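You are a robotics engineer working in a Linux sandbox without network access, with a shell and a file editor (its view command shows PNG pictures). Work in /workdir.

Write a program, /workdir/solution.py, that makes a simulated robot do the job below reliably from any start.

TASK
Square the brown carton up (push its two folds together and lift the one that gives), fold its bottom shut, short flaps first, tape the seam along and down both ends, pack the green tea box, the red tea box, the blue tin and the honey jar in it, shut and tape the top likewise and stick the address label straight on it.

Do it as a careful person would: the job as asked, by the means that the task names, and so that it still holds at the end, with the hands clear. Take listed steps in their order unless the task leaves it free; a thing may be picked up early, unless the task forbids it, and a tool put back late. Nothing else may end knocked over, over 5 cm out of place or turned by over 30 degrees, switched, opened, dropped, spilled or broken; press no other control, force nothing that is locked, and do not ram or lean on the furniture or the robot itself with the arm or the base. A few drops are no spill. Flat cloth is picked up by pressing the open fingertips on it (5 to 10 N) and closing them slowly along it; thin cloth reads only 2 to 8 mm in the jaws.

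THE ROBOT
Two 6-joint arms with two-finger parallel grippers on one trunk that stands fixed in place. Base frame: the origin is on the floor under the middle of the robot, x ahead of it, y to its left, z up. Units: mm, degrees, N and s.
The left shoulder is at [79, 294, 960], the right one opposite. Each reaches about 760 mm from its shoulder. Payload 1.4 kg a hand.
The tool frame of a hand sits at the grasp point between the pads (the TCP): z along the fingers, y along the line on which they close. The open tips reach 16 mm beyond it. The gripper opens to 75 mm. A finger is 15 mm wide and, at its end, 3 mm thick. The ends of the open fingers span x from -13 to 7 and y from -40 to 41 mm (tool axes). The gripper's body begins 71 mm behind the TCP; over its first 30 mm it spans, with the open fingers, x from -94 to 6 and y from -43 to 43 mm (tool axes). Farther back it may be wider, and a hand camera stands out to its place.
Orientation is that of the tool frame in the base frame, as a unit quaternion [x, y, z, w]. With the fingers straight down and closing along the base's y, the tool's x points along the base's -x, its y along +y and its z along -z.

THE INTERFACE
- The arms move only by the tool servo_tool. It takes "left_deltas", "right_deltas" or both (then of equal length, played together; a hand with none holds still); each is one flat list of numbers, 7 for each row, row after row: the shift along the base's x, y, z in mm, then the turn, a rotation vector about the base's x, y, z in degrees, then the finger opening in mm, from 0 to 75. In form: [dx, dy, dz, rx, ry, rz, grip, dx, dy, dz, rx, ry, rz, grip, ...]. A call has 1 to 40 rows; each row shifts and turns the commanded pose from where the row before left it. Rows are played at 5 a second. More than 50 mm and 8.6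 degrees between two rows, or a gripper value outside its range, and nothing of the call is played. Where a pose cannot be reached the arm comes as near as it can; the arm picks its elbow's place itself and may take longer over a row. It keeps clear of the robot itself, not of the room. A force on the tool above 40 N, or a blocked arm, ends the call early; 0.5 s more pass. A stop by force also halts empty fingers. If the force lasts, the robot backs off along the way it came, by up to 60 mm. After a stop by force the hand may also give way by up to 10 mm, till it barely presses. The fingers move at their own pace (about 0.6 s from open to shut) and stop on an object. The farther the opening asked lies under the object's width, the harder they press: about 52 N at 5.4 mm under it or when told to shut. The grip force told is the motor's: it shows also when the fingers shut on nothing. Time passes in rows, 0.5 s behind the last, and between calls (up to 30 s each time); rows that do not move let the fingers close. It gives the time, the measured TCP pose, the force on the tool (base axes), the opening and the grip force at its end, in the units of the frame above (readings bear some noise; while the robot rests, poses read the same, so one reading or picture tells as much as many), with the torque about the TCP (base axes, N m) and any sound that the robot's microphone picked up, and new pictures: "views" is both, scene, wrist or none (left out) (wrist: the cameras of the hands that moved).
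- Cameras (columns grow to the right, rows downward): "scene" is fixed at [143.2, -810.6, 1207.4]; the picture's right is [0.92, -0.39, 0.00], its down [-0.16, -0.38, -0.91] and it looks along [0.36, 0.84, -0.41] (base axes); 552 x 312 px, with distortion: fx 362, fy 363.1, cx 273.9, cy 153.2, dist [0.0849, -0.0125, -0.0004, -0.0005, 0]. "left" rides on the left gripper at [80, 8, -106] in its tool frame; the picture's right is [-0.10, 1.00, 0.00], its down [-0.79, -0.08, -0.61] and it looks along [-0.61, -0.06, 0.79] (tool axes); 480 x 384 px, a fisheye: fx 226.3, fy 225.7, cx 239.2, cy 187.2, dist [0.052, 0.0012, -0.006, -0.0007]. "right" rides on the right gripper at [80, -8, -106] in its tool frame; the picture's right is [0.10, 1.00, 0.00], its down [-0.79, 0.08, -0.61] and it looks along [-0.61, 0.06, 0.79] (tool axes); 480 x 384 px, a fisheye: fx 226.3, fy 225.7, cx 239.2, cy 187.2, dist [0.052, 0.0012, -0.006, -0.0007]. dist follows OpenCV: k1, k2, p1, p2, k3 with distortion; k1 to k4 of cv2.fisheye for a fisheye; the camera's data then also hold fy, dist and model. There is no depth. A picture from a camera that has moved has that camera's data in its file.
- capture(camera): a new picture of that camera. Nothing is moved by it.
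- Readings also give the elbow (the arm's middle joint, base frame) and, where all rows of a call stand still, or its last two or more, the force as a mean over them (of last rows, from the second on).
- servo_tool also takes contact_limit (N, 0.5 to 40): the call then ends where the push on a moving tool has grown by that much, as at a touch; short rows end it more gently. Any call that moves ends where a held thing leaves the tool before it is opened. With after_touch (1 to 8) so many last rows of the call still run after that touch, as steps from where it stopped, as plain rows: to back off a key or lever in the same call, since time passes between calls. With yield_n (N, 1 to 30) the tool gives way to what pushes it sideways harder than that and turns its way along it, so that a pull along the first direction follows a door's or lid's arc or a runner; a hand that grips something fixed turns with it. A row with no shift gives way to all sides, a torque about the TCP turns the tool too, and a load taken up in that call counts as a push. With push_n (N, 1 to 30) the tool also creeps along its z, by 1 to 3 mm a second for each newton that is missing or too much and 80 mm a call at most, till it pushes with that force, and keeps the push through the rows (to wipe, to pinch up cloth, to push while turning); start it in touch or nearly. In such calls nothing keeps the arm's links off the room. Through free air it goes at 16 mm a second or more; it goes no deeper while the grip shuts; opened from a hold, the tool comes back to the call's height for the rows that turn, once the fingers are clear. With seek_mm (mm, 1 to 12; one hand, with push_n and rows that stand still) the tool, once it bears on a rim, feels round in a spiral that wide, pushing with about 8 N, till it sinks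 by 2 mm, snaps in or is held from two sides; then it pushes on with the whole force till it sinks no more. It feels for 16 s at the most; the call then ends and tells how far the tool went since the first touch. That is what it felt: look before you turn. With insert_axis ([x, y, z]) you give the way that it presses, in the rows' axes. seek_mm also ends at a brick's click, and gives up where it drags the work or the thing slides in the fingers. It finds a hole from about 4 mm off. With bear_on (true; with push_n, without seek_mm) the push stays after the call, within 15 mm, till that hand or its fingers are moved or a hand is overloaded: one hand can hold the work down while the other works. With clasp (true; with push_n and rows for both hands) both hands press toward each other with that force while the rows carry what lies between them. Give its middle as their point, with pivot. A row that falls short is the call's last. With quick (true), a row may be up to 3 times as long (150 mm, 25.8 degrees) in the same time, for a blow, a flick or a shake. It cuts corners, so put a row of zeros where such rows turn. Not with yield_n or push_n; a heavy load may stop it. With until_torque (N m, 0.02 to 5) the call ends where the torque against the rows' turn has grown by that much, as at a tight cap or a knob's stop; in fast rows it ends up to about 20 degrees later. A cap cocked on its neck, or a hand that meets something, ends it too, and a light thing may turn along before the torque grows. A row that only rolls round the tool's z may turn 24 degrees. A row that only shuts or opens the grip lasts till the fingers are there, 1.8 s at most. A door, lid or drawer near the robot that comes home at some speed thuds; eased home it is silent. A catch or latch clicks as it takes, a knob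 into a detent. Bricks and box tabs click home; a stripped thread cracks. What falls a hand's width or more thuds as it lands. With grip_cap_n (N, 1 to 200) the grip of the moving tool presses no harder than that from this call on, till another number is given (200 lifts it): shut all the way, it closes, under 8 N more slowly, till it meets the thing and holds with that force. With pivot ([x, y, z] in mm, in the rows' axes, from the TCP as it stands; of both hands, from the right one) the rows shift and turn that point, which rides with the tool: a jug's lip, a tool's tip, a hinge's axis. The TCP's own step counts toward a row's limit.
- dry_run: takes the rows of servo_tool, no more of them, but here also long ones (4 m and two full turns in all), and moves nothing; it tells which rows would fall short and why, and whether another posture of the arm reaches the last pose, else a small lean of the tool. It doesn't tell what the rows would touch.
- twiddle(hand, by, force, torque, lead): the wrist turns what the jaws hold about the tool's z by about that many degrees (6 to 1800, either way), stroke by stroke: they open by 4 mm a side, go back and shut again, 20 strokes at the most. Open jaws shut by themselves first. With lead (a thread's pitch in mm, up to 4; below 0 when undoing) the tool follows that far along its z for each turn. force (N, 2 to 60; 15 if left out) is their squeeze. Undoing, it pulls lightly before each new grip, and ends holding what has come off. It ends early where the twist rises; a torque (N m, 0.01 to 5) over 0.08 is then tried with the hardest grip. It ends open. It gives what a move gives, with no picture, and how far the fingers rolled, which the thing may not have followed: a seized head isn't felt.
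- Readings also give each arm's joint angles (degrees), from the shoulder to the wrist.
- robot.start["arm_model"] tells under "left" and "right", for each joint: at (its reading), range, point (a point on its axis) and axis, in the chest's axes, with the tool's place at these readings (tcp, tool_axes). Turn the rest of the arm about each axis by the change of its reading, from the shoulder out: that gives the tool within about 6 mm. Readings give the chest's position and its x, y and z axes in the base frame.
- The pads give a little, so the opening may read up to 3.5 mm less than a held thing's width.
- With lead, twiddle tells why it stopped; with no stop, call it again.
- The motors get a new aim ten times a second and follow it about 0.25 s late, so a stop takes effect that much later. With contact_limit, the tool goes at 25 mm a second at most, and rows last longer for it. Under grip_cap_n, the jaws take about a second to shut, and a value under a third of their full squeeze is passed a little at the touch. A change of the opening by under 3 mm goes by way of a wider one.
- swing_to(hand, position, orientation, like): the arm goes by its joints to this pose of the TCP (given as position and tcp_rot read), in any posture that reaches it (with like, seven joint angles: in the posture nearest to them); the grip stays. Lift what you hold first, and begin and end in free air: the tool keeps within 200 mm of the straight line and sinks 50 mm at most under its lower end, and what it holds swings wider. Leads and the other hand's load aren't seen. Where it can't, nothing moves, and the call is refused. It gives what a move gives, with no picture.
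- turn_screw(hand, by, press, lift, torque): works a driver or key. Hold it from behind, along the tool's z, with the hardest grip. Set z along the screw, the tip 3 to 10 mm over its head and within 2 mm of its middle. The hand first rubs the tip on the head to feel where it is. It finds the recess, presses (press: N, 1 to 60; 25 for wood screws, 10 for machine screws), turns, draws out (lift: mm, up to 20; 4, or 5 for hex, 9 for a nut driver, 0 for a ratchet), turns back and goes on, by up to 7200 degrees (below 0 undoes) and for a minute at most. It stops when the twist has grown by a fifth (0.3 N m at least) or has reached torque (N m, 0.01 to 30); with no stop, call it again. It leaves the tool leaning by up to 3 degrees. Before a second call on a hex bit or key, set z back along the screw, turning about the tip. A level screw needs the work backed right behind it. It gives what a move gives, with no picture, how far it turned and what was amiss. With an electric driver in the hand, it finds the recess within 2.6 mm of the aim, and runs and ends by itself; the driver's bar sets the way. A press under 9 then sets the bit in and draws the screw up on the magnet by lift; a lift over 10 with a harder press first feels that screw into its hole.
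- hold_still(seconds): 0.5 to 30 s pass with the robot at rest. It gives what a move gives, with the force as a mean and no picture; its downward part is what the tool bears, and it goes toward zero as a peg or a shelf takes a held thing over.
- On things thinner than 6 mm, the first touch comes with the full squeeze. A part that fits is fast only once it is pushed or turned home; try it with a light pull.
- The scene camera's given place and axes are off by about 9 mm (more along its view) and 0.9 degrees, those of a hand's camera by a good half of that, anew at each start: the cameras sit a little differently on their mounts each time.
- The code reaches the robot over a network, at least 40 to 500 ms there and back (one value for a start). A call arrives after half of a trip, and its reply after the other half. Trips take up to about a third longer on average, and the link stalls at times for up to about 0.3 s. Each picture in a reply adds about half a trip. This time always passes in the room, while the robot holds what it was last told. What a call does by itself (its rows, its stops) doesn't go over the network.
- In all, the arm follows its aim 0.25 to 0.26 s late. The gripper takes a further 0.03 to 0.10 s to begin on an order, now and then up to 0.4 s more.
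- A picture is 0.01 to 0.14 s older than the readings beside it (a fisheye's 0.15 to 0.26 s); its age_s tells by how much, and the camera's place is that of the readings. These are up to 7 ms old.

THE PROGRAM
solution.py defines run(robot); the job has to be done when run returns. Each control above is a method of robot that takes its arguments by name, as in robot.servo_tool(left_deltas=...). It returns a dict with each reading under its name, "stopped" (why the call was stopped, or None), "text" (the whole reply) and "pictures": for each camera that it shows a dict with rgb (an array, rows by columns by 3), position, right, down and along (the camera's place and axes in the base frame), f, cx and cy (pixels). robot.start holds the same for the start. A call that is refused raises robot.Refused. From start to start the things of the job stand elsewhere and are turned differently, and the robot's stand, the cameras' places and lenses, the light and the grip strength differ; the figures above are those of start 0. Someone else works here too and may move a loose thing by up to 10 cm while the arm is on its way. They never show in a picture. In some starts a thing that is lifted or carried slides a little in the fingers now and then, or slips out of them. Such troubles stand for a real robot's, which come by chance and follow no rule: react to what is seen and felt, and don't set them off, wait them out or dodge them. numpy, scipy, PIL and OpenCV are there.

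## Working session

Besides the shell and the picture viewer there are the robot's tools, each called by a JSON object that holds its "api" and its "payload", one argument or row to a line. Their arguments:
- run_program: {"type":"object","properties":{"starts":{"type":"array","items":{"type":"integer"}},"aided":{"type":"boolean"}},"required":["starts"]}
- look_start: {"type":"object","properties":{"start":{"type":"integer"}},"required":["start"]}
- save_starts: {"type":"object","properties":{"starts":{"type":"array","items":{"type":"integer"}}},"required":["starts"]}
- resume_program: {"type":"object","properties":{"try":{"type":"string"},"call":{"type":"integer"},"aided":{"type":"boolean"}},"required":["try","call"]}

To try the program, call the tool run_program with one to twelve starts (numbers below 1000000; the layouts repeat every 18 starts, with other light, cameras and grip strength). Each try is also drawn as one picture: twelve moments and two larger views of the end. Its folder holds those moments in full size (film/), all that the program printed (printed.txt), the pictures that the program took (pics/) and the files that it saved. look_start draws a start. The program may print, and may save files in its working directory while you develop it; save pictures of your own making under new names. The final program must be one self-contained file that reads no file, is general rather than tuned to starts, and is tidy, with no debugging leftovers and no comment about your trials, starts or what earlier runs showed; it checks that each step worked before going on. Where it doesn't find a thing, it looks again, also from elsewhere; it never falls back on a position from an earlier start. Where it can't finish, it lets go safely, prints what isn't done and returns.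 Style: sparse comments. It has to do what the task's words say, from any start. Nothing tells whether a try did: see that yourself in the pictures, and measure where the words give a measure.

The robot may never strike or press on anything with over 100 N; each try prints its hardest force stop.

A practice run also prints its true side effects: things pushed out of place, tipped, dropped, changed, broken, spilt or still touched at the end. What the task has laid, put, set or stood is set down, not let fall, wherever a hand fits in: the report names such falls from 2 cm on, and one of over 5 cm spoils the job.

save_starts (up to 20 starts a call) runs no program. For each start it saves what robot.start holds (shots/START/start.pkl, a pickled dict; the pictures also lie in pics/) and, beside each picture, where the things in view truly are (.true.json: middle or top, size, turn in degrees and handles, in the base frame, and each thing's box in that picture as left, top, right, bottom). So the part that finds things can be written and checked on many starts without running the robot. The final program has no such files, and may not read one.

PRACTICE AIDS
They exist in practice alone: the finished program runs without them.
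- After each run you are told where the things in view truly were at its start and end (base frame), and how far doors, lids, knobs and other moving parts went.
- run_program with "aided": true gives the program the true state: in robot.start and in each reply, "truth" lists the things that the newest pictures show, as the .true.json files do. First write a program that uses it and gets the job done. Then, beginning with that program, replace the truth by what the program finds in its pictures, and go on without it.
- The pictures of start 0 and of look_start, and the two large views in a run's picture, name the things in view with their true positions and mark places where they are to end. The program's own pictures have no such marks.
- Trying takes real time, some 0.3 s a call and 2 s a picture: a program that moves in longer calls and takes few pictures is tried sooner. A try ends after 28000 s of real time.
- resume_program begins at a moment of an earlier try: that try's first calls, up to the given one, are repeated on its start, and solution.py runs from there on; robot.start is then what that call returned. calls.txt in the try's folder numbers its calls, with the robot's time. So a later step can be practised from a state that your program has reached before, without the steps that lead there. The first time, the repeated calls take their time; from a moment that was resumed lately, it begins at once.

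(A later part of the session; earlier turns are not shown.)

{"api": "run_program", "payload": {
  "starts": [0,2,3,4,5,6,7,8,9,10,11,17],
  "aided": true
}}

```text
start 0: the program ran to its end; ended at 281 s after 95 calls; force stops 0; side effects: none; picture: runs/058_start0/film.png
truly, at the start (base frame, mm): brown carton middle [430.0, -130.0, 742.0], turned -79.0 degrees; green tea box middle [384.0, 87.0, 760.0], turned -159.0 degrees; brown carton inside top [386.0, -139.0, 818.0], turned -79.0 degrees; red tea box middle [380.0, 195.0, 760.0], turned -153.0 degrees; blue tin middle [530.0, 77.0, 760.0], turned -5.0 degrees; honey jar middle [532.0, 250.0, 760.0], turned 75.0 degrees; address label middle [664.0, 185.0, 815.0], turned -104.0 degrees; brown carton left bottom flap middle [340.0, -112.0, 748.0], turned to 0.0 degrees (shut 90.0, open 0.0); brown carton front bottom flap middle [342.0, -147.0, 742.0], turned to 0.0 degrees (shut 90.0, open 0.0); brown carton left wall middle [423.0, -96.0, 748.0], turned to 2.0 degrees (shut 90.0, open 0.0); brown carton back bottom flap middle [371.0, -294.0, 751.0], turned to 0.0 degrees (shut 90.0, open 0.0); brown carton left top flap middle [506.0, -80.0, 748.0], turned to 0.0 degrees (shut 90.0, open 0.0); label feeder middle [689.0, 179.0, 777.0], turned -104.0 degrees; brown carton right bottom flap middle [381.0, -328.0, 744.0], turned to -0.0 degrees (shut 90.0, open 0.0); brown carton back wall middle [458.0, -277.0, 751.0], turned to 178.0 degrees (shut 90.0, open 0.0); brown carton front top flap middle [517.0, -113.0, 742.0], turned to 0.0 degrees (shut 90.0, open 0.0)
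truly, at the end (base frame, mm): brown carton middle [459.0, -62.0, 742.0], turned -93.0 degrees; green tea box middle [385.0, 93.0, 760.0], turned -164.0 degrees; red tea box middle [380.0, 195.0, 760.0], turned -153.0 degrees; blue tin middle [530.0, 77.0, 760.0], turned -4.0 degrees; honey jar middle [532.0, 250.0, 760.0], turned 75.0 degrees; address label middle [664.0, 185.0, 815.0], turned -104.0 degrees; brown carton right wall middle [452.0, -207.0, 810.0], turned to 62.9 degrees (shut 90.0, open 0.0); brown carton right bottom flap middle [367.0, -202.0, 810.0], turned to 1.4 degrees (shut 90.0, open 0.0); brown carton right top flap middle [537.0, -212.0, 809.0], turned to -0.0 degrees (shut 90.0, open 0.0); brown carton back wall middle [456.0, -130.0, 879.0], turned to 117.1 degrees (shut 90.0, open 0.0); red tape gun middle [520.0, -455.0, 769.0], turned 24.0 degrees; brown carton left wall middle [463.0, 16.0, 811.0], turned to 62.9 degrees (shut 90.0, open 0.0); brown carton left bottom flap middle [378.0, 20.0, 811.0], turned to 0.2 degrees (shut 90.0, open 0.0); brown carton back bottom flap middle [367.0, -125.0, 880.0], turned to -0.9 degrees (shut 90.0, open 0.0); brown carton back top flap middle [545.0, -134.0, 879.0], turned to 0.0 degrees (shut 90.0, open 0.0); brown carton left top flap middle [548.0, 11.0, 811.0], turned to 0.0 degrees (shut 90.0, open 0.0)
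truly, parts that move: brown carton left bottom flap turns from 90 (shut) to 0 (open) degrees: 0 at the start, 0 to 0.2 on the way, 0.2 at the end; brown carton front bottom flap turns from 90 (shut) to 0 (open) degrees: 0 at the start, -1.4 to 0.1 on the way, 0.1 at the end; brown carton left wall turns from 90 (shut) to 0 (open) degrees: 2 at the start, 2 to 116.7 on the way, 62.9 at the end; brown carton back bottom flap turns from 90 (shut) to 0 (open) degrees: 0 at the start, -1 to 0 on the way, -0.9 at the end; brown carton left top flap turns from 90 (shut) to 0 (open) degrees: 0 at the start, 0 to 0 on the way, 0 at the end; brown carton right bottom flap turns from 90 (shut) to 0 (open) degrees: -0 at the start, -0 to 5.2 on the way, 1.4 at the end; brown carton back wall turns from 90 (shut) to 0 (open) degrees: 178 at the start, 63.3 to 178 on the way, 117.1 at the end; brown carton front top flap turns from 90 (shut) to 0 (open) degrees: 0 at the start, 0 to 0.6 on the way, 0.5 at the end

start 2: the program ran to its end; ended at 256 s after 86 calls; force stops 0; side effects: none; picture: runs/058_start2/film.png
truly, at the start (base frame, mm): brown carton middle [339.0, -205.0, 742.0], turned -90.0 degrees; green tea box middle [265.0, 30.0, 760.0], turned 63.0 degrees; brown carton inside top [294.0, -205.0, 818.0], turned -90.0 degrees; red tea box middle [258.0, 168.0, 760.0], turned -179.0 degrees; blue tin middle [379.0, 20.0, 760.0], turned -56.0 degrees; honey jar middle [513.0, -66.0, 760.0], turned -116.0 degrees; address label middle [484.0, 60.0, 815.0], turned -90.0 degrees; brown carton left bottom flap middle [254.0, -170.0, 748.0], turned to 0.0 degrees (shut 90.0, open 0.0); brown carton left wall middle [339.0, -170.0, 748.0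], turned to 2.0 degrees (shut 90.0, open 0.0); brown carton front bottom flap middle [250.0, -205.0, 742.0], turned to 0.0 degrees (shut 90.0, open 0.0); brown carton left top flap middle [424.0, -170.0, 748.0], turned to 0.0 degrees (shut 90.0, open 0.0); brown carton front top flap middle [428.0, -205.0, 742.0], turned to 0.0 degrees (shut 90.0, open 0.0); brown carton back bottom flap middle [250.0, -355.0, 751.0], turned to 0.0 degrees (shut 90.0, open 0.0); brown carton back wall middle [339.0, -355.0, 751.0], turned to 178.0 degrees (shut 90.0, open 0.0); brown carton back top flap middle [428.0, -355.0, 751.0], turned to 0.0 degrees (shut 90.0, open 0.0); brown carton right bottom flap middle [254.0, -390.0, 744.0], turned to -0.0 degrees (shut 90.0, open 0.0)
truly, at the end (base frame, mm): brown carton middle [389.0, -228.0, 742.0], turned -94.0 degrees; green tea box middle [265.0, 30.0, 760.0], turned 63.0 degrees; brown carton inside top [344.0, -226.0, 819.0], turned -94.0 degrees; red tea box middle [258.0, 168.0, 760.0], turned -179.0 degrees; blue tin middle [379.0, 20.0, 760.0], turned -56.0 degrees; honey jar middle [513.0, -66.0, 760.0], turned -116.0 degrees; address label middle [484.0, 60.0, 815.0], turned -90.0 degrees; brown carton back wall middle [379.0, -378.0, 751.0], turned to 178.0 degrees (shut 90.0, open 0.0); brown carton right wall middle [377.0, -413.0, 744.0], turned to 2.0 degrees (shut 90.0, open 0.0); brown carton back bottom flap middle [291.0, -372.0, 751.0], turned to 0.0 degrees (shut 90.0, open 0.0); brown carton right bottom flap middle [292.0, -408.0, 744.0], turned to -0.0 degrees (shut 90.0, open 0.0); brown carton back top flap middle [468.0, -383.0, 751.0], turned to 0.0 degrees (shut 90.0, open 0.0); brown carton right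 top flap middle [462.0, -418.0, 744.0], turned to -0.0 degrees (shut 90.0, open 0.0); red tape gun middle [368.0, -616.0, 769.0], turned 10.0 degrees; brown carton front bottom flap middle [300.0, -223.0, 742.0], turned to -0.0 degrees (shut 90.0, open 0.0); brown carton left wall middle [391.0, -193.0, 748.0], turned to 2.0 degrees (shut 90.0, open 0.0)
truly, parts that move: brown carton left bottom flap turns from 90 (shut) to 0 (open) degrees: 0 at the start, 0 to 0.4 on the way, 0.4 at the end; brown carton left wall turns from 90 (shut) to 0 (open) degrees: 2 at the start, 2 to 2.1 on the way, 2 at the end; brown carton front bottom flap turns from 90 (shut) to 0 (open) degrees: 0 at the start, 0 to 0 on the way, -0 at the end; brown carton left top flap turns from 90 (shut) to 0 (open) degrees: 0 at the start, 0 to 0 on the way, 0 at the end; brown carton front top flap turns from 90 (shut) to 0 (open) degrees: 0 at the start, 0 to 0 on the way, 0 at the end; brown carton back bottom flap turns from 90 (shut) to 0 (open) degrees: 0 at the start, 0 to 0 on the way, 0 at the end; brown carton back wall turns from 90 (shut) to 0 (open) degrees: 178 at the start, 177.9 to 178 on the way, 178 at the end; brown carton back top flap turns from 90 (shut) to 0 (open) degrees: 0 at the start, 0 to 0 on the way, 0 at the end

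start 3: the program ran to its end; ended at 273 s after 94 calls; force stops 0; side effects: none; picture: runs/058_start3/film.png
truly, at the start (base frame, mm): brown carton middle [424.0, -136.0, 742.0], turned -66.0 degrees; green tea box middle [374.0, 121.0, 760.0], turned -60.0 degrees; brown carton inside top [383.0, -154.0, 818.0], turned -66.0 degrees; red tea box middle [573.0, 281.0, 760.0], turned -131.0 degrees; blue tin middle [476.0, 160.0, 760.0], turned 101.0 degrees; honey jar middle [478.0, 323.0, 760.0], turned 65.0 degrees; address label middle [615.0, 108.0, 815.0], turned -81.0 degrees; brown carton left bottom flap middle [332.0, -139.0, 748.0], turned to 0.0 degrees (shut 90.0, open 0.0); brown carton front bottom flap middle [343.0, -173.0, 742.0], turned to 0.0 degrees (shut 90.0, open 0.0); brown carton left wall middle [409.0, -104.0, 748.0], turned to 2.0 degrees (shut 90.0, open 0.0); brown carton left top flap middle [487.0, -69.0, 748.0], turned to 0.0 degrees (shut 90.0, open 0.0); brown carton front top flap middle [505.0, -99.0, 742.0], turned to 0.0 degrees (shut 90.0, open 0.0); brown carton back bottom flap middle [405.0, -309.0, 751.0], turned to 0.0 degrees (shut 90.0, open 0.0); brown carton back wall middle [486.0, -272.0, 751.0], turned to 178.0 degrees (shut 90.0, open 0.0); label feeder middle [640.0, 112.0, 777.0], turned -81.0 degrees; brown carton right bottom flap middle [423.0, -340.0, 744.0], turned to -0.0 degrees (shut 90.0, open 0.0)
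truly, at the end (base frame, mm): brown carton middle [442.0, -62.0, 742.0], turned -88.0 degrees; green tea box middle [374.0, 121.0, 760.0], turned -60.0 degrees; brown carton inside top [397.0, -63.0, 818.0], turned -88.0 degrees; red tea box middle [573.0, 281.0, 760.0], turned -131.0 degrees; blue tin middle [476.0, 160.0, 760.0], turned 101.0 degrees; honey jar middle [478.0, 323.0, 760.0], turned 65.0 degrees; address label middle [615.0, 108.0, 815.0], turned -81.0 degrees; brown carton right wall middle [447.0, -204.0, 811.0], turned to 65.5 degrees (shut 90.0, open 0.0); brown carton right bottom flap middle [362.0, -207.0, 811.0], turned to 1.4 degrees (shut 90.0, open 0.0); brown carton right top flap middle [532.0, -201.0, 811.0], turned to -0.0 degrees (shut 90.0, open 0.0); brown carton back wall middle [444.0, -124.0, 882.0], turned to 114.5 degrees (shut 90.0, open 0.0); brown carton left wall middle [439.0, 19.0, 813.0], turned to 65.5 degrees (shut 90.0, open 0.0); red tape gun middle [520.0, -465.0, 769.0], turned 23.0 degrees; brown carton back bottom flap middle [355.0, -127.0, 883.0], turned to -0.8 degrees (shut 90.0, open 0.0); brown carton left top flap middle [524.0, 22.0, 813.0], turned to 0.0 degrees (shut 90.0, open 0.0); brown carton left bottom flap middle [354.0, 16.0, 813.0], turned to 0.0 degrees (shut 90.0, open 0.0)
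truly, parts that move: brown carton left bottom flap turns from 90 (shut) to 0 (open) degrees: 0 at the start, 0 to 0 on the way, 0 at the end; brown carton front bottom flap turns from 90 (shut) to 0 (open) degrees: 0 at the start, -0.9 to 0.1 on the way, 0 at the end; brown carton left wall turns from 90 (shut) to 0 (open) degrees: 2 at the start, 2 to 117.6 on the way, 65.5 at the end; brown carton left top flap turns from 90 (shut) to 0 (open) degrees: 0 at the start, 0 to 0 on the way, 0 at the end; brown carton front top flap turns from 90 (shut) to 0 (open) degrees: 0 at the start, 0 to 0.3 on the way, 0.3 at the end; brown carton back bottom flap turns from 90 (shut) to 0 (open) degrees: 0 at the start, -0.8 to 0 on the way, -0.8 at the end; brown carton back wall turns from 90 (shut) to 0 (open) degrees: 178 at the start, 62.4 to 178 on the way, 114.5 at the end; brown carton right bottom flap turns from 90 (shut) to 0 (open) degrees: -0 at the start, -0 to 5.2 on the way, 1.4 at the end

start 4: the program ran to its end; ended at 256 s after 83 calls; force stops 0; side effects: none; picture: runs/058_start4/film.png
truly, at the start (base frame, mm): brown carton middle [288.0, -143.0, 742.0], turned -72.0 degrees; green tea box middle [371.0, 51.0, 760.0], turned 12.0 degrees; brown carton inside top [246.0, -156.0, 818.0], turned -72.0 degrees; red tea box middle [265.0, 202.0, 760.0], turned -172.0 degrees; blue tin middle [397.0, 150.0, 760.0], turned 157.0 degrees; honey jar middle [342.0, 324.0, 760.0], turned -33.0 degrees; address label middle [536.0, 156.0, 815.0], turned -96.0 degrees; brown carton left wall middle [277.0, -109.0, 748.0], turned to 2.0 degrees (shut 90.0, open 0.0); brown carton left top flap middle [358.0, -83.0, 748.0], turned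 to 0.0 degrees (shut 90.0, open 0.0); brown carton front top flap middle [373.0, -115.0, 742.0], turned to 0.0 degrees (shut 90.0, open 0.0); brown carton left bottom flap middle [197.0, -136.0, 748.0], turned to 0.0 degrees (shut 90.0, open 0.0); brown carton front bottom flap middle [204.0, -170.0, 742.0], turned to 0.0 degrees (shut 90.0, open 0.0); brown carton back wall middle [335.0, -285.0, 751.0], turned to 178.0 degrees (shut 90.0, open 0.0); brown carton back top flap middle [420.0, -257.0, 751.0], turned to 0.0 degrees (shut 90.0, open 0.0); brown carton back bottom flap middle [251.0, -313.0, 751.0], turned to 0.0 degrees (shut 90.0, open 0.0); carton leaflet middle [620.0, -157.0, 873.0], turned -98.0 degrees
truly, at the end (base frame, mm): brown carton middle [371.0, -133.0, 742.0], turned -93.0 degrees; green tea box middle [371.0, 51.0, 760.0], turned 12.0 degrees; brown carton inside top [326.0, -130.0, 818.0], turned -93.0 degrees; red tea box middle [265.0, 202.0, 760.0], turned -172.0 degrees; blue tin middle [397.0, 150.0, 760.0], turned 157.0 degrees; honey jar middle [342.0, 324.0, 760.0], turned -33.0 degrees; address label middle [536.0, 156.0, 815.0], turned -96.0 degrees; red tape gun middle [353.0, -523.0, 769.0], turned 13.0 degrees; brown carton back wall middle [362.0, -283.0, 751.0], turned to 178.0 degrees (shut 90.0, open 0.0); brown carton back bottom flap middle [273.0, -277.0, 751.0], turned to 0.0 degrees (shut 90.0, open 0.0); brown carton back top flap middle [450.0, -288.0, 751.0], turned to 0.4 degrees (shut 90.0, open 0.0); brown carton front bottom flap middle [282.0, -128.0, 742.0], turned to 0.3 degrees (shut 90.0, open 0.0); brown carton front top flap middle [459.0, -139.0, 742.0], turned to 0.2 degrees (shut 90.0, open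 0.0); label feeder middle [561.0, 153.0, 777.0], turned -96.0 degrees; carton leaflet middle [618.0, -154.0, 873.0], turned -98.0 degrees; brown carton left wall middle [373.0, -98.0, 748.0], turned to 2.0 degrees (shut 90.0, open 0.0)
truly, parts that move: brown carton left wall turns from 90 (shut) to 0 (open) degrees: 2 at the start, 2 to 2 on the way, 2 at the end; brown carton left top flap turns from 90 (shut) to 0 (open) degrees: 0 at the start, 0 to 0.1 on the way, 0.1 at the end; brown carton front top flap turns from 90 (shut) to 0 (open) degrees: 0 at the start, 0 to 0.2 on the way, 0.2 at the end; brown carton left bottom flap turns from 90 (shut) to 0 (open) degrees: 0 at the start, 0 to 0 on the way, 0 at the end; brown carton front bottom flap turns from 90 (shut) to 0 (open) degrees: 0 at the start, 0 to 0.4 on the way, 0.3 at the end; brown carton back wall turns from 90 (shut) to 0 (open) degrees: 178 at the start, 178 to 178 on the way, 178 at the end; brown carton back top flap turns from 90 (shut) to 0 (open) degrees: 0 at the start, 0 to 0.9 on the way, 0.4 at the end; brown carton back bottom flap turns from 90 (shut) to 0 (open) degrees: 0 at the start, 0 to 0 on the way, 0 at the end

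start 5: the program ran to its end; ended at 156 s after 50 calls; force stops 0; side effects: none; picture: runs/058_start5/film.png
truly, at the start (base frame, mm): brown carton middle [439.0, -55.0, 742.0], turned -90.0 degrees; green tea box middle [348.0, 119.0, 760.0], turned 2.0 degrees; brown carton inside top [394.0, -55.0, 818.0], turned -90.0 degrees; red tea box middle [351.0, 217.0, 760.0], turned -63.0 degrees; blue tin middle [503.0, 328.0, 760.0], turned 79.0 degrees; honey jar middle [433.0, 265.0, 760.0], turned -179.0 degrees; address label middle [584.0, 210.0, 815.0], turned -90.0 degrees; brown carton left bottom flap middle [354.0, -20.0, 748.0], turned to 0.0 degrees (shut 90.0, open 0.0); brown carton front bottom flap middle [350.0, -55.0, 742.0], turned to 0.0 degrees (shut 90.0, open 0.0); brown carton back bottom flap middle [350.0, -205.0, 751.0], turned to 0.0 degrees (shut 90.0, open 0.0); brown carton left wall middle [439.0, -20.0, 748.0], turned to 2.0 degrees (shut 90.0, open 0.0); brown carton right bottom flap middle [354.0, -240.0, 744.0], turned to -0.0 degrees (shut 90.0, open 0.0); brown carton back wall middle [439.0, -205.0, 751.0], turned to 178.0 degrees (shut 90.0, open 0.0); brown carton left top flap middle [524.0, -20.0, 748.0], turned to 0.0 degrees (shut 90.0, open 0.0); brown carton right wall middle [439.0, -240.0, 744.0], turned to 2.0 degrees (shut 90.0, open 0.0); brown carton front top flap middle [528.0, -55.0, 742.0], turned to 0.0 degrees (shut 90.0, open 0.0)
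truly, at the end (base frame, mm): brown carton middle [439.0, -55.0, 742.0], turned -90.0 degrees; green tea box middle [348.0, 119.0, 760.0], turned 2.0 degrees; brown carton inside top [394.0, -55.0, 818.0], turned -90.0 degrees; red tea box middle [351.0, 217.0, 760.0], turned -63.0 degrees; blue tin middle [503.0, 328.0, 760.0], turned 79.0 degrees; honey jar middle [433.0, 265.0, 760.0], turned -179.0 degrees; address label middle [584.0, 210.0, 815.0], turned -90.0 degrees; brown carton right bottom flap middle [354.0, -240.0, 744.0], turned to -0.0 degrees (shut 90.0, open 0.0); brown carton back bottom flap middle [350.0, -205.0, 751.0], turned to 0.0 degrees (shut 90.0, open 0.0); brown carton right wall middle [439.0, -240.0, 744.0], turned to 2.0 degrees (shut 90.0, open 0.0); brown carton back wall middle [439.0, -205.0, 751.0], turned to 178.0 degrees (shut 90.0, open 0.0); red tape gun middle [468.0, -466.0, 769.0], turned 10.0 degrees; brown carton right top flap middle [524.0, -240.0, 744.0], turned to -0.0 degrees (shut 90.0, open 0.0); brown carton back top flap middle [528.0, -205.0, 751.0], turned to 0.0 degrees (shut 90.0, open 0.0); brown carton front bottom flap middle [350.0, -55.0, 742.0], turned to 0.0 degrees (shut 90.0, open 0.0); brown carton left bottom flap middle [354.0, -20.0, 748.0], turned to 0.0 degrees (shut 90.0, open 0.0)
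truly, parts that move: brown carton left bottom flap turns from 90 (shut) to 0 (open) degrees: 0 at the start, 0 to 0 on the way, 0 at the end; brown carton front bottom flap turns from 90 (shut) to 0 (open) degrees: 0 at the start, 0 to 0 on the way, 0 at the end; brown carton back bottom flap turns from 90 (shut) to 0 (open) degrees: 0 at the start, 0 to 0 on the way, 0 at the end; brown carton left wall turns from 90 (shut) to 0 (open) degrees: 2 at the start, 2 to 2 on the way, 2 at the end; brown carton right bottom flap turns from 90 (shut) to 0 (open) degrees: -0 at the start, -0 to -0 on the way, -0 at the end; brown carton back wall turns from 90 (shut) to 0 (open) degrees: 178 at the start, 178 to 178 on the way, 178 at the end; brown carton left top flap turns from 90 (shut) to 0 (open) degrees: 0 at the start, 0 to 0 on the way, 0 at the end; brown carton right wall turns from 90 (shut) to 0 (open) degrees: 2 at the start, 2 to 2 on the way, 2 at the end

start 6: the program ran to its end; ended at 1113 s after 469 calls; force stops 0; side effects: tape gun is still touched; picture: runs/058_start6/film.png
truly, at the start (base frame, mm): brown carton middle [343.0, -116.0, 742.0], turned -94.0 degrees; green tea box middle [424.0, 91.0, 760.0], turned 62.0 degrees; brown carton inside top [299.0, -112.0, 818.0], turned -94.0 degrees; red tea box middle [299.0, 158.0, 760.0], turned 25.0 degrees; blue tin middle [366.0, 287.0, 760.0], turned 7.0 degrees; honey jar middle [281.0, 68.0, 760.0], turned -1.0 degrees; address label middle [549.0, 157.0, 815.0], turned -120.0 degrees; brown carton left bottom flap middle [261.0, -74.0, 748.0], turned to 0.0 degrees (shut 90.0, open 0.0); brown carton front bottom flap middle [254.0, -109.0, 742.0], turned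 to 0.0 degrees (shut 90.0, open 0.0); brown carton left wall middle [346.0, -80.0, 748.0], turned to 2.0 degrees (shut 90.0, open 0.0); brown carton left top flap middle [430.0, -87.0, 748.0], turned to 0.0 degrees (shut 90.0, open 0.0); brown carton front top flap middle [432.0, -122.0, 742.0], turned to 0.0 degrees (shut 90.0, open 0.0); brown carton back bottom flap middle [243.0, -258.0, 751.0], turned to 0.0 degrees (shut 90.0, open 0.0); brown carton back wall middle [332.0, -265.0, 751.0], turned to 178.0 degrees (shut 90.0, open 0.0); label feeder middle [572.0, 143.0, 777.0], turned -120.0 degrees; brown carton right bottom flap middle [244.0, -294.0, 744.0], turned to -0.0 degrees (shut 90.0, open 0.0)
truly, at the end (base frame, mm): brown carton middle [468.0, -287.0, 866.0], turned -55.0 degrees; green tea box middle [433.0, 126.0, 760.0], turned 80.0 degrees; brown carton inside top [530.0, -243.0, 911.0], turned -55.0 degrees; red tea box middle [299.0, 158.0, 760.0], turned 25.0 degrees; blue tin middle [366.0, 287.0, 760.0], turned 7.0 degrees; honey jar middle [281.0, 68.0, 760.0], turned -1.0 degrees; address label middle [550.0, 157.0, 815.0], turned -120.0 degrees; red tape gun middle [390.0, -444.0, 829.0], turned 17.0 degrees; brown carton left bottom flap middle [488.0, -184.0, 912.0], turned to 91.1 degrees (shut 90.0, open 0.0); brown carton back bottom flap middle [563.0, -222.0, 917.0], turned to 90.2 degrees (shut 90.0, open 0.0); brown carton back wall middle [594.0, -200.0, 866.0], turned to 91.0 degrees (shut 90.0, open 0.0); brown carton left wall middle [466.0, -153.0, 866.0], turned to 89.0 degrees (shut 90.0, open 0.0); brown carton front bottom flap middle [499.0, -265.0, 917.0], turned to 90.3 degrees (shut 90.0, open 0.0); brown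 carton left top flap middle [467.0, -153.0, 782.0], turned to 1.3 degrees (shut 90.0, open 0.0); brown carton right bottom flap middle [574.0, -304.0, 913.0], turned to 90.0 degrees (shut 90.0, open 0.0); brown carton front top flap middle [469.0, -287.0, 778.0], turned to 1.5 degrees (shut 90.0, open 0.0)
truly, parts that move: brown carton left bottom flap turns from 90 (shut) to 0 (open) degrees: 0 at the start, -1 to 151.6 on the way, 91.1 at the end; brown carton front bottom flap turns from 90 (shut) to 0 (open) degrees: 0 at the start, -2.2 to 90.4 on the way, 90.3 at the end; brown carton left wall turns from 90 (shut) to 0 (open) degrees: 2 at the start, 2 to 135 on the way, 89 at the end; brown carton left top flap turns from 90 (shut) to 0 (open) degrees: 0 at the start, -0.1 to 1.3 on the way, 1.3 at the end; brown carton front top flap turns from 90 (shut) to 0 (open) degrees: 0 at the start, -4.2 to 1.5 on the way, 1.5 at the end; brown carton back bottom flap turns from 90 (shut) to 0 (open) degrees: 0 at the start, -7.9 to 90.4 on the way, 90.2 at the end; brown carton back wall turns from 90 (shut) to 0 (open) degrees: 178 at the start, 45 to 178 on the way, 91 at the end; brown carton right bottom flap turns from 90 (shut) to 0 (open) degrees: -0 at the start, -0.1 to 124.2 on the way, 90 at the end

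start 7: the program ran to its end; ended at 1432 s after 589 calls; force stops 0; side effects: none; picture: runs/058_start7/film.png
truly, at the start (base frame, mm): green tea box middle [321.0, 76.0, 760.0], turned 65.0 degrees; brown carton inside top [420.0, -160.0, 818.0], turned -96.0 degrees; red tea box middle [412.0, 26.0, 760.0], turned 100.0 degrees; blue tin middle [512.0, 135.0, 760.0], turned 65.0 degrees; honey jar middle [525.0, 8.0, 760.0], turned 44.0 degrees; address label middle [659.0, 46.0, 815.0], turned -76.0 degrees; brown carton left bottom flap middle [384.0, -121.0, 748.0], turned to 0.0 degrees (shut 90.0, open 0.0); brown carton front bottom flap middle [376.0, -155.0, 742.0], turned to 0.0 degrees (shut 90.0, open 0.0); brown carton left wall middle [468.0, -130.0, 748.0], turned to 2.0 degrees (shut 90.0, open 0.0); brown carton back bottom flap middle [359.0, -304.0, 751.0], turned to 0.0 degrees (shut 90.0, open 0.0); brown carton back wall middle [447.0, -314.0, 751.0], turned to 178.0 degrees (shut 90.0, open 0.0); brown carton right bottom flap middle [359.0, -340.0, 744.0], turned to -0.0 degrees (shut 90.0, open 0.0); brown carton left top flap middle [553.0, -140.0, 748.0], turned to 0.0 degrees (shut 90.0, open 0.0); brown carton front top flap middle [552.0, -175.0, 742.0], turned to 0.0 degrees (shut 90.0, open 0.0); brown carton right wall middle [443.0, -349.0, 744.0], turned to 2.0 degrees (shut 90.0, open 0.0); brown carton back top flap middle [536.0, -324.0, 751.0], turned to 0.0 degrees (shut 90.0, open 0.0)
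truly, at the end (base frame, mm): brown carton middle [473.0, -135.0, 792.0], turned -57.0 degrees; address label middle [679.0, 73.0, 815.0], turned -94.0 degrees; brown carton right top flap middle [448.0, -239.0, 839.0], turned to 89.9 degrees (shut 90.0, open 0.0); brown carton back top flap middle [376.0, -198.0, 843.0], turned to 90.2 degrees (shut 90.0, open 0.0); brown carton right wall middle [469.0, -271.0, 792.0], turned to 89.9 degrees (shut 90.0, open 0.0); brown carton back wall middle [344.0, -219.0, 792.0], turned to 90.1 degrees (shut 90.0, open 0.0); brown carton front top flap middle [441.0, -156.0, 843.0], turned to 90.2 degrees (shut 90.0, open 0.0); brown carton left top flap middle [368.0, -115.0, 838.0], turned to 92.5 degrees (shut 90.0, open 0.0); red tape gun middle [542.0, -581.0, 769.0], turned 22.0 degrees; brown carton left wall middle [348.0, -83.0, 792.0], turned to 89.9 degrees (shut 90.0, open 0.0)
truly, parts that move: brown carton left bottom flap turns from 90 (shut) to 0 (open) degrees: 0 at the start, 0 to 153.9 on the way, 89.7 at the end; brown carton front bottom flap turns from 90 (shut) to 0 (open) degrees: 0 at the start, -1.1 to 90.3 on the way, 90 at the end; brown carton left wall turns from 90 (shut) to 0 (open) degrees: 2 at the start, 2 to 135 on the way, 89.9 at the end; brown carton back bottom flap turns from 90 (shut) to 0 (open) degrees: 0 at the start, -0.6 to 90.3 on the way, 90 at the end; brown carton back wall turns from 90 (shut) to 0 (open) degrees: 178 at the start, 45 to 178 on the way, 90.1 at the end; brown carton right bottom flap turns from 90 (shut) to 0 (open) degrees: -0 at the start, -0 to 98 on the way, 89.7 at the end; brown carton left top flap turns from 90 (shut) to 0 (open) degrees: 0 at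 the start, 0 to 153.4 on the way, 92.5 at the end; brown carton front top flap turns from 90 (shut) to 0 (open) degrees: 0 at the start, -1.6 to 90.3 on the way, 90.2 at the end

start 8: the program ran to its end; ended at 214 s after 71 calls; force stops 0; side effects: none; picture: runs/058_start8/film.png
truly, at the start (base frame, mm): brown carton middle [441.0, -114.0, 742.0], turned -85.0 degrees; green tea box middle [541.0, 236.0, 760.0], turned -21.0 degrees; brown carton inside top [396.0, -118.0, 818.0], turned -85.0 degrees; red tea box middle [454.0, 88.0, 760.0], turned -79.0 degrees; blue tin middle [591.0, 51.0, 760.0], turned 122.0 degrees; honey jar middle [435.0, 220.0, 760.0], turned -70.0 degrees; address label middle [727.0, 74.0, 815.0], turned -114.0 degrees; brown carton left bottom flap middle [353.0, -86.0, 748.0], turned to 0.0 degrees (shut 90.0, open 0.0); brown carton front bottom flap middle [352.0, -122.0, 742.0], turned to 0.0 degrees (shut 90.0, open 0.0); brown carton left wall middle [437.0, -79.0, 748.0], turned to 2.0 degrees (shut 90.0, open 0.0); brown carton back bottom flap middle [366.0, -271.0, 751.0], turned to 0.0 degrees (shut 90.0, open 0.0); brown carton right bottom flap middle [373.0, -305.0, 744.0], turned to -0.0 degrees (shut 90.0, open 0.0); brown carton left top flap middle [522.0, -71.0, 748.0], turned to 0.0 degrees (shut 90.0, open 0.0); brown carton back wall middle [454.0, -263.0, 751.0], turned to 178.0 degrees (shut 90.0, open 0.0); brown carton front top flap middle [529.0, -105.0, 742.0], turned to 0.0 degrees (shut 90.0, open 0.0); brown carton right wall middle [457.0, -298.0, 744.0], turned to 2.0 degrees (shut 90.0, open 0.0)
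truly, at the end (base frame, mm): brown carton middle [464.0, -128.0, 742.0], turned -89.0 degrees; green tea box middle [541.0, 236.0, 760.0], turned -21.0 degrees; brown carton inside top [419.0, -129.0, 818.0], turned -89.0 degrees; red tea box middle [454.0, 88.0, 760.0], turned -79.0 degrees; blue tin middle [591.0, 51.0, 760.0], turned 122.0 degrees; honey jar middle [435.0, 220.0, 760.0], turned -70.0 degrees; address label middle [727.0, 74.0, 815.0], turned -114.0 degrees; brown carton front bottom flap middle [375.0, -130.0, 742.0], turned to 0.0 degrees (shut 90.0, open 0.0); brown carton left bottom flap middle [378.0, -94.0, 748.0], turned to 0.0 degrees (shut 90.0, open 0.0); brown carton left wall middle [463.0, -93.0, 748.0], turned to 2.0 degrees (shut 90.0, open 0.0); brown carton back bottom flap middle [377.0, -279.0, 751.0], turned to 0.0 degrees (shut 90.0, open 0.0); brown carton right bottom flap middle [382.0, -314.0, 744.0], turned to -0.0 degrees (shut 90.0, open 0.0); brown carton back wall middle [466.0, -278.0, 751.0], turned to 178.0 degrees (shut 90.0, open 0.0); brown carton left top flap middle [548.0, -91.0, 748.0], turned to 0.0 degrees (shut 90.0, open 0.0); brown carton front top flap middle [552.0, -127.0, 742.0], turned to 0.0 degrees (shut 90.0, open 0.0); brown carton right wall middle [467.0, -313.0, 744.0], turned to 2.0 degrees (shut 90.0, open 0.0)
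truly, parts that move: brown carton left bottom flap turns from 90 (shut) to 0 (open) degrees: 0 at the start, 0 to 0 on the way, 0 at the end; brown carton front bottom flap turns from 90 (shut) to 0 (open) degrees: 0 at the start, 0 to 0 on the way, 0 at the end; brown carton left wall turns from 90 (shut) to 0 (open) degrees: 2 at the start, 2 to 2 on the way, 2 at the end; brown carton back bottom flap turns from 90 (shut) to 0 (open) degrees: 0 at the start, 0 to 0 on the way, 0 at the end; brown carton right bottom flap turns from 90 (shut) to 0 (open) degrees: -0 at the start, -0 to -0 on the way, -0 at the end; brown carton left top flap turns from 90 (shut) to 0 (open) degrees: 0 at the start, 0 to 0 on the way, 0 at the end; brown carton back wall turns from 90 (shut) to 0 (open) degrees: 178 at the start, 178 to 178 on the way, 178 at the end; brown carton front top flap turns from 90 (shut) to 0 (open) degrees: 0 at the start, 0 to 0 on the way, 0 at the end

start 9: the program ran to its end; ended at 262 s after 70 calls; force stops 0; side effects: none; picture: runs/058_start9/film.png
truly, at the start (base frame, mm): brown carton middle [372.0, -291.0, 742.0], turned -84.0 degrees; green tea box middle [369.0, 155.0, 760.0], turned 95.0 degrees; brown carton inside top [328.0, -296.0, 818.0], turned -84.0 degrees; red tea box middle [249.0, 121.0, 760.0], turned 86.0 degrees; blue tin middle [282.0, 29.0, 760.0], turned 179.0 degrees; honey jar middle [264.0, -61.0, 760.0], turned -51.0 degrees; address label middle [409.0, -50.0, 815.0], turned -112.0 degrees; brown carton left bottom flap middle [284.0, -266.0, 748.0], turned to 0.0 degrees (shut 90.0, open 0.0); brown carton front bottom flap middle [284.0, -301.0, 742.0], turned to 0.0 degrees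 (shut 90.0, open 0.0); brown carton left wall middle [368.0, -256.0, 748.0], turned to 2.0 degrees (shut 90.0, open 0.0); label feeder middle [433.0, -60.0, 777.0], turned -112.0 degrees; brown carton left top flap middle [453.0, -247.0, 748.0], turned to 0.0 degrees (shut 90.0, open 0.0); brown carton back bottom flap middle [301.0, -450.0, 751.0], turned to 0.0 degrees (shut 90.0, open 0.0); brown carton front top flap middle [460.0, -281.0, 742.0], turned to 0.0 degrees (shut 90.0, open 0.0); brown carton back wall middle [389.0, -440.0, 751.0], turned to 178.0 degrees (shut 90.0, open 0.0); brown carton right bottom flap middle [309.0, -485.0, 744.0], turned to -0.0 degrees (shut 90.0, open 0.0)
truly, at the end (base frame, mm): green tea box middle [369.0, 155.0, 760.0], turned 95.0 degrees; brown carton inside top [354.0, -287.0, 819.0], turned -98.0 degrees; red tea box middle [249.0, 121.0, 760.0], turned 86.0 degrees; blue tin middle [282.0, 29.0, 760.0], turned 179.0 degrees; honey jar middle [264.0, -61.0, 760.0], turned -51.0 degrees; address label middle [409.0, -50.0, 815.0], turned -112.0 degrees; brown carton back wall middle [376.0, -442.0, 751.0], turned to 178.0 degrees (shut 90.0, open 0.0); brown carton back bottom flap middle [289.0, -429.0, 751.0], turned to 0.0 degrees (shut 90.0, open 0.0); brown carton right wall middle [371.0, -477.0, 744.0], turned to 2.0 degrees (shut 90.0, open 0.0); brown carton right bottom flap middle [287.0, -465.0, 744.0], turned to -0.0 degrees (shut 90.0, open 0.0); brown carton back top flap middle [464.0, -455.0, 751.0], turned to 0.0 degrees (shut 90.0, open 0.0); brown carton front bottom flap middle [310.0, -281.0, 742.0], turned to -0.0 degrees (shut 90.0, open 0.0); red tape gun middle [346.0, -628.0, 769.0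], turned 1.0 degrees; brown carton left wall middle [403.0, -259.0, 748.0], turned to 2.0 degrees (shut 90.0, open 0.0); brown carton left bottom flap middle [319.0, -247.0, 748.0], turned to 0.4 degrees (shut 90.0, open 0.0); brown carton front top flap middle [486.0, -306.0, 742.0], turned to 0.0 degrees (shut 90.0, open 0.0)
truly, parts that move: brown carton left bottom flap turns from 90 (shut) to 0 (open) degrees: 0 at the start, 0 to 0.4 on the way, 0.4 at the end; brown carton front bottom flap turns from 90 (shut) to 0 (open) degrees: 0 at the start, 0 to 0.1 on the way, -0 at the end; brown carton left wall turns from 90 (shut) to 0 (open) degrees: 2 at the start, 2 to 2 on the way, 2 at the end; brown carton left top flap turns from 90 (shut) to 0 (open) degrees: 0 at the start, 0 to 0 on the way, 0 at the end; brown carton back bottom flap turns from 90 (shut) to 0 (open) degrees: 0 at the start, 0 to 0 on the way, 0 at the end; brown carton front top flap turns from 90 (shut) to 0 (open) degrees: 0 at the start, 0 to 0.1 on the way, 0 at the end; brown carton back wall turns from 90 (shut) to 0 (open) degrees: 178 at the start, 178 to 178 on the way, 178 at the end; brown carton right bottom flap turns from 90 (shut) to 0 (open) degrees: -0 at the start, -0 to -0 on the way, -0 at the end

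start 10: the program ran to its end; ended at 264 s after 86 calls; force stops 0; side effects: none; picture: runs/058_start10/film.png
truly, at the start (base frame, mm): brown carton middle [362.0, -166.0, 742.0], turned -84.0 degrees; green tea box middle [391.0, 185.0, 760.0], turned -161.0 degrees; brown carton inside top [318.0, -170.0, 818.0], turned -84.0 degrees; red tea box middle [238.0, 136.0, 760.0], turned 26.0 degrees; blue tin middle [400.0, 80.0, 760.0], turned 10.0 degrees; honey jar middle [506.0, 158.0, 760.0], turned -4.0 degrees; address label middle [484.0, 60.0, 815.0], turned -90.0 degrees; brown carton left bottom flap middle [274.0, -140.0, 748.0], turned to 0.0 degrees (shut 90.0, open 0.0); brown carton left wall middle [359.0, -131.0, 748.0], turned to 2.0 degrees (shut 90.0, open 0.0); brown carton front bottom flap middle [274.0, -175.0, 742.0], turned to 0.0 degrees (shut 90.0, open 0.0); label feeder middle [510.0, 60.0, 777.0], turned -90.0 degrees; brown carton left top flap middle [443.0, -122.0, 748.0], turned to 0.0 degrees (shut 90.0, open 0.0); brown carton front top flap middle [451.0, -156.0, 742.0], turned to 0.0 degrees (shut 90.0, open 0.0); brown carton back bottom flap middle [290.0, -324.0, 751.0], turned to 0.0 degrees (shut 90.0, open 0.0); brown carton back wall middle [378.0, -315.0, 751.0], turned to 178.0 degrees (shut 90.0, open 0.0); brown carton right bottom flap middle [298.0, -359.0, 744.0], turned to -0.0 degrees (shut 90.0, open 0.0)
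truly, at the end (base frame, mm): brown carton middle [410.0, -192.0, 742.0], turned -91.0 degrees; green tea box middle [391.0, 185.0, 760.0], turned -161.0 degrees; brown carton inside top [366.0, -191.0, 818.0], turned -91.0 degrees; red tea box middle [238.0, 136.0, 760.0], turned 26.0 degrees; blue tin middle [400.0, 80.0, 760.0], turned 10.0 degrees; honey jar middle [506.0, 158.0, 760.0], turned -4.0 degrees; address label middle [484.0, 60.0, 815.0], turned -90.0 degrees; brown carton right bottom flap middle [323.0, -376.0, 744.0], turned to -0.0 degrees (shut 90.0, open 0.0); brown carton back bottom flap middle [319.0, -341.0, 751.0], turned to 0.0 degrees (shut 90.0, open 0.0); brown carton right wall middle [408.0, -377.0, 744.0], turned to 2.0 degrees (shut 90.0, open 0.0); brown carton back wall middle [408.0, -342.0, 751.0], turned to 178.0 degrees (shut 90.0, open 0.0); red tape gun middle [368.0, -616.0, 769.0], turned 10.0 degrees; brown carton right top flap middle [492.0, -378.0, 744.0], turned to -0.0 degrees (shut 90.0, open 0.0); brown carton back top flap middle [497.0, -343.0, 751.0], turned to 0.0 degrees (shut 90.0, open 0.0); brown carton front bottom flap middle [322.0, -191.0, 742.0], turned to 0.0 degrees (shut 90.0, open 0.0); brown carton left bottom flap middle [326.0, -156.0, 748.0], turned to 0.0 degrees (shut 90.0, open 0.0)
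truly, parts that move: brown carton left bottom flap turns from 90 (shut) to 0 (open) degrees: 0 at the start, 0 to 0 on the way, 0 at the end; brown carton left wall turns from 90 (shut) to 0 (open) degrees: 2 at the start, 2 to 2 on the way, 2 at the end; brown carton front bottom flap turns from 90 (shut) to 0 (open) degrees: 0 at the start, 0 to 0 on the way, 0 at the end; brown carton left top flap turns from 90 (shut) to 0 (open) degrees: 0 at the start, 0 to 0 on the way, 0 at the end; brown carton front top flap turns from 90 (shut) to 0 (open) degrees: 0 at the start, 0 to 0 on the way, 0 at the end; brown carton back bottom flap turns from 90 (shut) to 0 (open) degrees: 0 at the start, 0 to 0 on the way, 0 at the end; brown carton back wall turns from 90 (shut) to 0 (open) degrees: 178 at the start, 178 to 178 on the way, 178 at the end; brown carton right bottom flap turns from 90 (shut) to 0 (open) degrees: -0 at the start, -0 to -0 on the way, -0 at the end

start 11: the program ran to its end; ended at 287 s after 100 calls; force stops 0; side effects: none; picture: runs/058_start11/film.png
truly, at the start (base frame, mm): brown carton middle [523.0, -248.0, 742.0], turned -86.0 degrees; green tea box middle [635.0, 121.0, 760.0], turned -61.0 degrees; brown carton inside top [479.0, -252.0, 818.0], turned -86.0 degrees; red tea box middle [513.0, 134.0, 760.0], turned 55.0 degrees; blue tin middle [452.0, -45.0, 760.0], turned -126.0 degrees; honey jar middle [406.0, 113.0, 760.0], turned -31.0 degrees; address label middle [583.0, -39.0, 815.0], turned -76.0 degrees; brown carton left bottom flap middle [436.0, -220.0, 748.0], turned to 0.0 degrees (shut 90.0, open 0.0); brown carton front bottom flap middle [435.0, -255.0, 742.0], turned to 0.0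 degrees (shut 90.0, open 0.0); brown carton left wall middle [520.0, -213.0, 748.0], turned to 2.0 degrees (shut 90.0, open 0.0); brown carton back bottom flap middle [446.0, -405.0, 751.0], turned to 0.0 degrees (shut 90.0, open 0.0); brown carton right bottom flap middle [453.0, -439.0, 744.0], turned to -0.0 degrees (shut 90.0, open 0.0); brown carton back wall middle [535.0, -398.0, 751.0], turned to 178.0 degrees (shut 90.0, open 0.0); brown carton left top flap middle [605.0, -207.0, 748.0], turned to 0.0 degrees (shut 90.0, open 0.0); brown carton front top flap middle [612.0, -242.0, 742.0], turned to 0.0 degrees (shut 90.0, open 0.0); brown carton right wall middle [537.0, -433.0, 744.0], turned to 2.0 degrees (shut 90.0, open 0.0)
truly, at the end (base frame, mm): green tea box middle [635.0, 121.0, 760.0], turned -61.0 degrees; brown carton inside top [467.0, -272.0, 818.0], turned -104.0 degrees; red tea box middle [513.0, 134.0, 760.0], turned 55.0 degrees; blue tin middle [452.0, -45.0, 760.0], turned -126.0 degrees; honey jar middle [406.0, 113.0, 760.0], turned -31.0 degrees; address label middle [583.0, -39.0, 815.0], turned -76.0 degrees; brown carton back bottom flap middle [388.0, -407.0, 751.0], turned to -0.1 degrees (shut 90.0, open 0.0); brown carton right bottom flap middle [384.0, -442.0, 744.0], turned to 0.1 degrees (shut 90.0, open 0.0); brown carton back wall middle [475.0, -428.0, 751.0], turned to 178.0 degrees (shut 90.0, open 0.0); brown carton right wall middle [466.0, -463.0, 744.0], turned to 2.0 degrees (shut 90.0, open 0.0); brown carton front bottom flap middle [424.0, -262.0, 742.0], turned to 0.0 degrees (shut 90.0, open 0.0); brown carton left bottom flap middle [436.0, -229.0, 748.0], turned to 0.4 degrees (shut 90.0, open 0.0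); brown carton back top flap middle [561.0, -449.0, 751.0], turned to 0.0 degrees (shut 90.0, open 0.0); brown carton right top flap middle [549.0, -483.0, 744.0], turned to 0.0 degrees (shut 90.0, open 0.0); brown carton left wall middle [518.0, -249.0, 748.0], turned to 2.0 degrees (shut 90.0, open 0.0); brown carton front top flap middle [597.0, -304.0, 742.0], turned to 0.1 degrees (shut 90.0, open 0.0)
truly, parts that move: brown carton left bottom flap turns from 90 (shut) to 0 (open) degrees: 0 at the start, 0 to 0.4 on the way, 0.4 at the end; brown carton front bottom flap turns from 90 (shut) to 0 (open) degrees: 0 at the start, -0.1 to 0 on the way, 0 at the end; brown carton left wall turns from 90 (shut) to 0 (open) degrees: 2 at the start, 2 to 2 on the way, 2 at the end; brown carton back bottom flap turns from 90 (shut) to 0 (open) degrees: 0 at the start, -0.1 to 0 on the way, -0.1 at the end; brown carton right bottom flap turns from 90 (shut) to 0 (open) degrees: -0 at the start, -0 to 0.2 on the way, 0.1 at the end; brown carton back wall turns from 90 (shut) to 0 (open) degrees: 178 at the start, 178 to 178 on the way, 178 at the end; brown carton left top flap turns from 90 (shut) to 0 (open) degrees: 0 at the start, 0 to 0 on the way, 0 at the end; brown carton front top flap turns from 90 (shut) to 0 (open) degrees: 0 at the start, 0 to 0.1 on the way, 0.1 at the end

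start 17: the program ran to its end; ended at 313 s after 95 calls; force stops 0; side effects: none; picture: runs/058_start17/film.png
truly, at the start (base frame, mm): brown carton middle [445.0, -169.0, 742.0], turned -72.0 degrees; green tea box middle [330.0, 68.0, 760.0], turned -24.0 degrees; brown carton inside top [402.0, -183.0, 818.0], turned -72.0 degrees; red tea box middle [362.0, 312.0, 760.0], turned -134.0 degrees; blue tin middle [437.0, 87.0, 760.0], turned -20.0 degrees; honey jar middle [574.0, 79.0, 760.0], turned 72.0 degrees; address label middle [549.0, 242.0, 815.0], turned -113.0 degrees; brown carton left bottom flap middle [353.0, -162.0, 748.0], turned to 0.0 degrees (shut 90.0, open 0.0); brown carton front bottom flap middle [360.0, -197.0, 742.0], turned to 0.0 degrees (shut 90.0, open 0.0); brown carton left wall middle [434.0, -136.0, 748.0], turned to 2.0 degrees (shut 90.0, open 0.0); brown carton left top flap middle [514.0, -109.0, 748.0], turned to 0.0 degrees (shut 90.0, open 0.0); brown carton front top flap middle [529.0, -141.0, 742.0], turned to 0.0 degrees (shut 90.0, open 0.0); brown carton back bottom flap middle [408.0, -339.0, 751.0], turned to 0.0 degrees (shut 90.0, open 0.0); brown carton back wall middle [492.0, -311.0, 751.0], turned to 178.0 degrees (shut 90.0, open 0.0); brown carton right bottom flap middle [422.0, -371.0, 744.0], turned to -0.0 degrees (shut 90.0, open 0.0); brown carton right wall middle [503.0, -345.0, 744.0], turned to 2.0 degrees (shut 90.0, open 0.0)
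truly, at the end (base frame, mm): brown carton middle [442.0, -122.0, 742.0], turned -89.0 degrees; green tea box middle [330.0, 68.0, 760.0], turned -24.0 degrees; brown carton inside top [397.0, -122.0, 818.0], turned -89.0 degrees; red tea box middle [362.0, 312.0, 760.0], turned -134.0 degrees; blue tin middle [437.0, 87.0, 760.0], turned -20.0 degrees; honey jar middle [574.0, 79.0, 760.0], turned 72.0 degrees; address label middle [549.0, 242.0, 815.0], turned -113.0 degrees; brown carton right wall middle [444.0, -263.0, 812.0], turned to 66.8 degrees (shut 90.0, open 0.0); brown carton right bottom flap middle [359.0, -263.0, 812.0], turned to 1.4 degrees (shut 90.0, open 0.0); brown carton right top flap middle [529.0, -261.0, 812.0], turned to -0.0 degrees (shut 90.0, open 0.0); brown carton back wall middle [443.0, -180.0, 883.0], turned to 113.2 degrees (shut 90.0, open 0.0); brown carton left wall middle [440.0, -39.0, 813.0], turned to 66.8 degrees (shut 90.0, open 0.0); brown carton back bottom flap middle [354.0, -182.0, 884.0], turned to -0.7 degrees (shut 90.0, open 0.0); brown carton left top flap middle [525.0, -38.0, 813.0], turned to 0.0 degrees (shut 90.0, open 0.0); brown carton back top flap middle [531.0, -179.0, 883.0], turned to 0.0 degrees (shut 90.0, open 0.0); red tape gun middle [488.0, -560.0, 769.0], turned -15.0 degrees
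truly, parts that move: brown carton left bottom flap turns from 90 (shut) to 0 (open) degrees: 0 at the start, -0.6 to 0 on the way, -0.6 at the end; brown carton front bottom flap turns from 90 (shut) to 0 (open) degrees: 0 at the start, -1.1 to 0 on the way, 0 at the end; brown carton left wall turns from 90 (shut) to 0 (open) degrees: 2 at the start, 2 to 117.9 on the way, 66.8 at the end; brown carton left top flap turns from 90 (shut) to 0 (open) degrees: 0 at the start, 0 to 0 on the way, 0 at the end; brown carton front top flap turns from 90 (shut) to 0 (open) degrees: 0 at the start, 0 to 0.2 on the way, 0.2 at the end; brown carton back bottom flap turns from 90 (shut) to 0 (open) degrees: 0 at the start, -0.9 to 0 on the way, -0.7 at the end; brown carton back wall turns from 90 (shut) to 0 (open) degrees: 178 at the start, 62.1 to 178 on the way, 113.2 at the end; brown carton right bottom flap turns from 90 (shut) to 0 (open) degrees: -0 at the start, -0 to 5.1 on the way, 1.4 at the end
```

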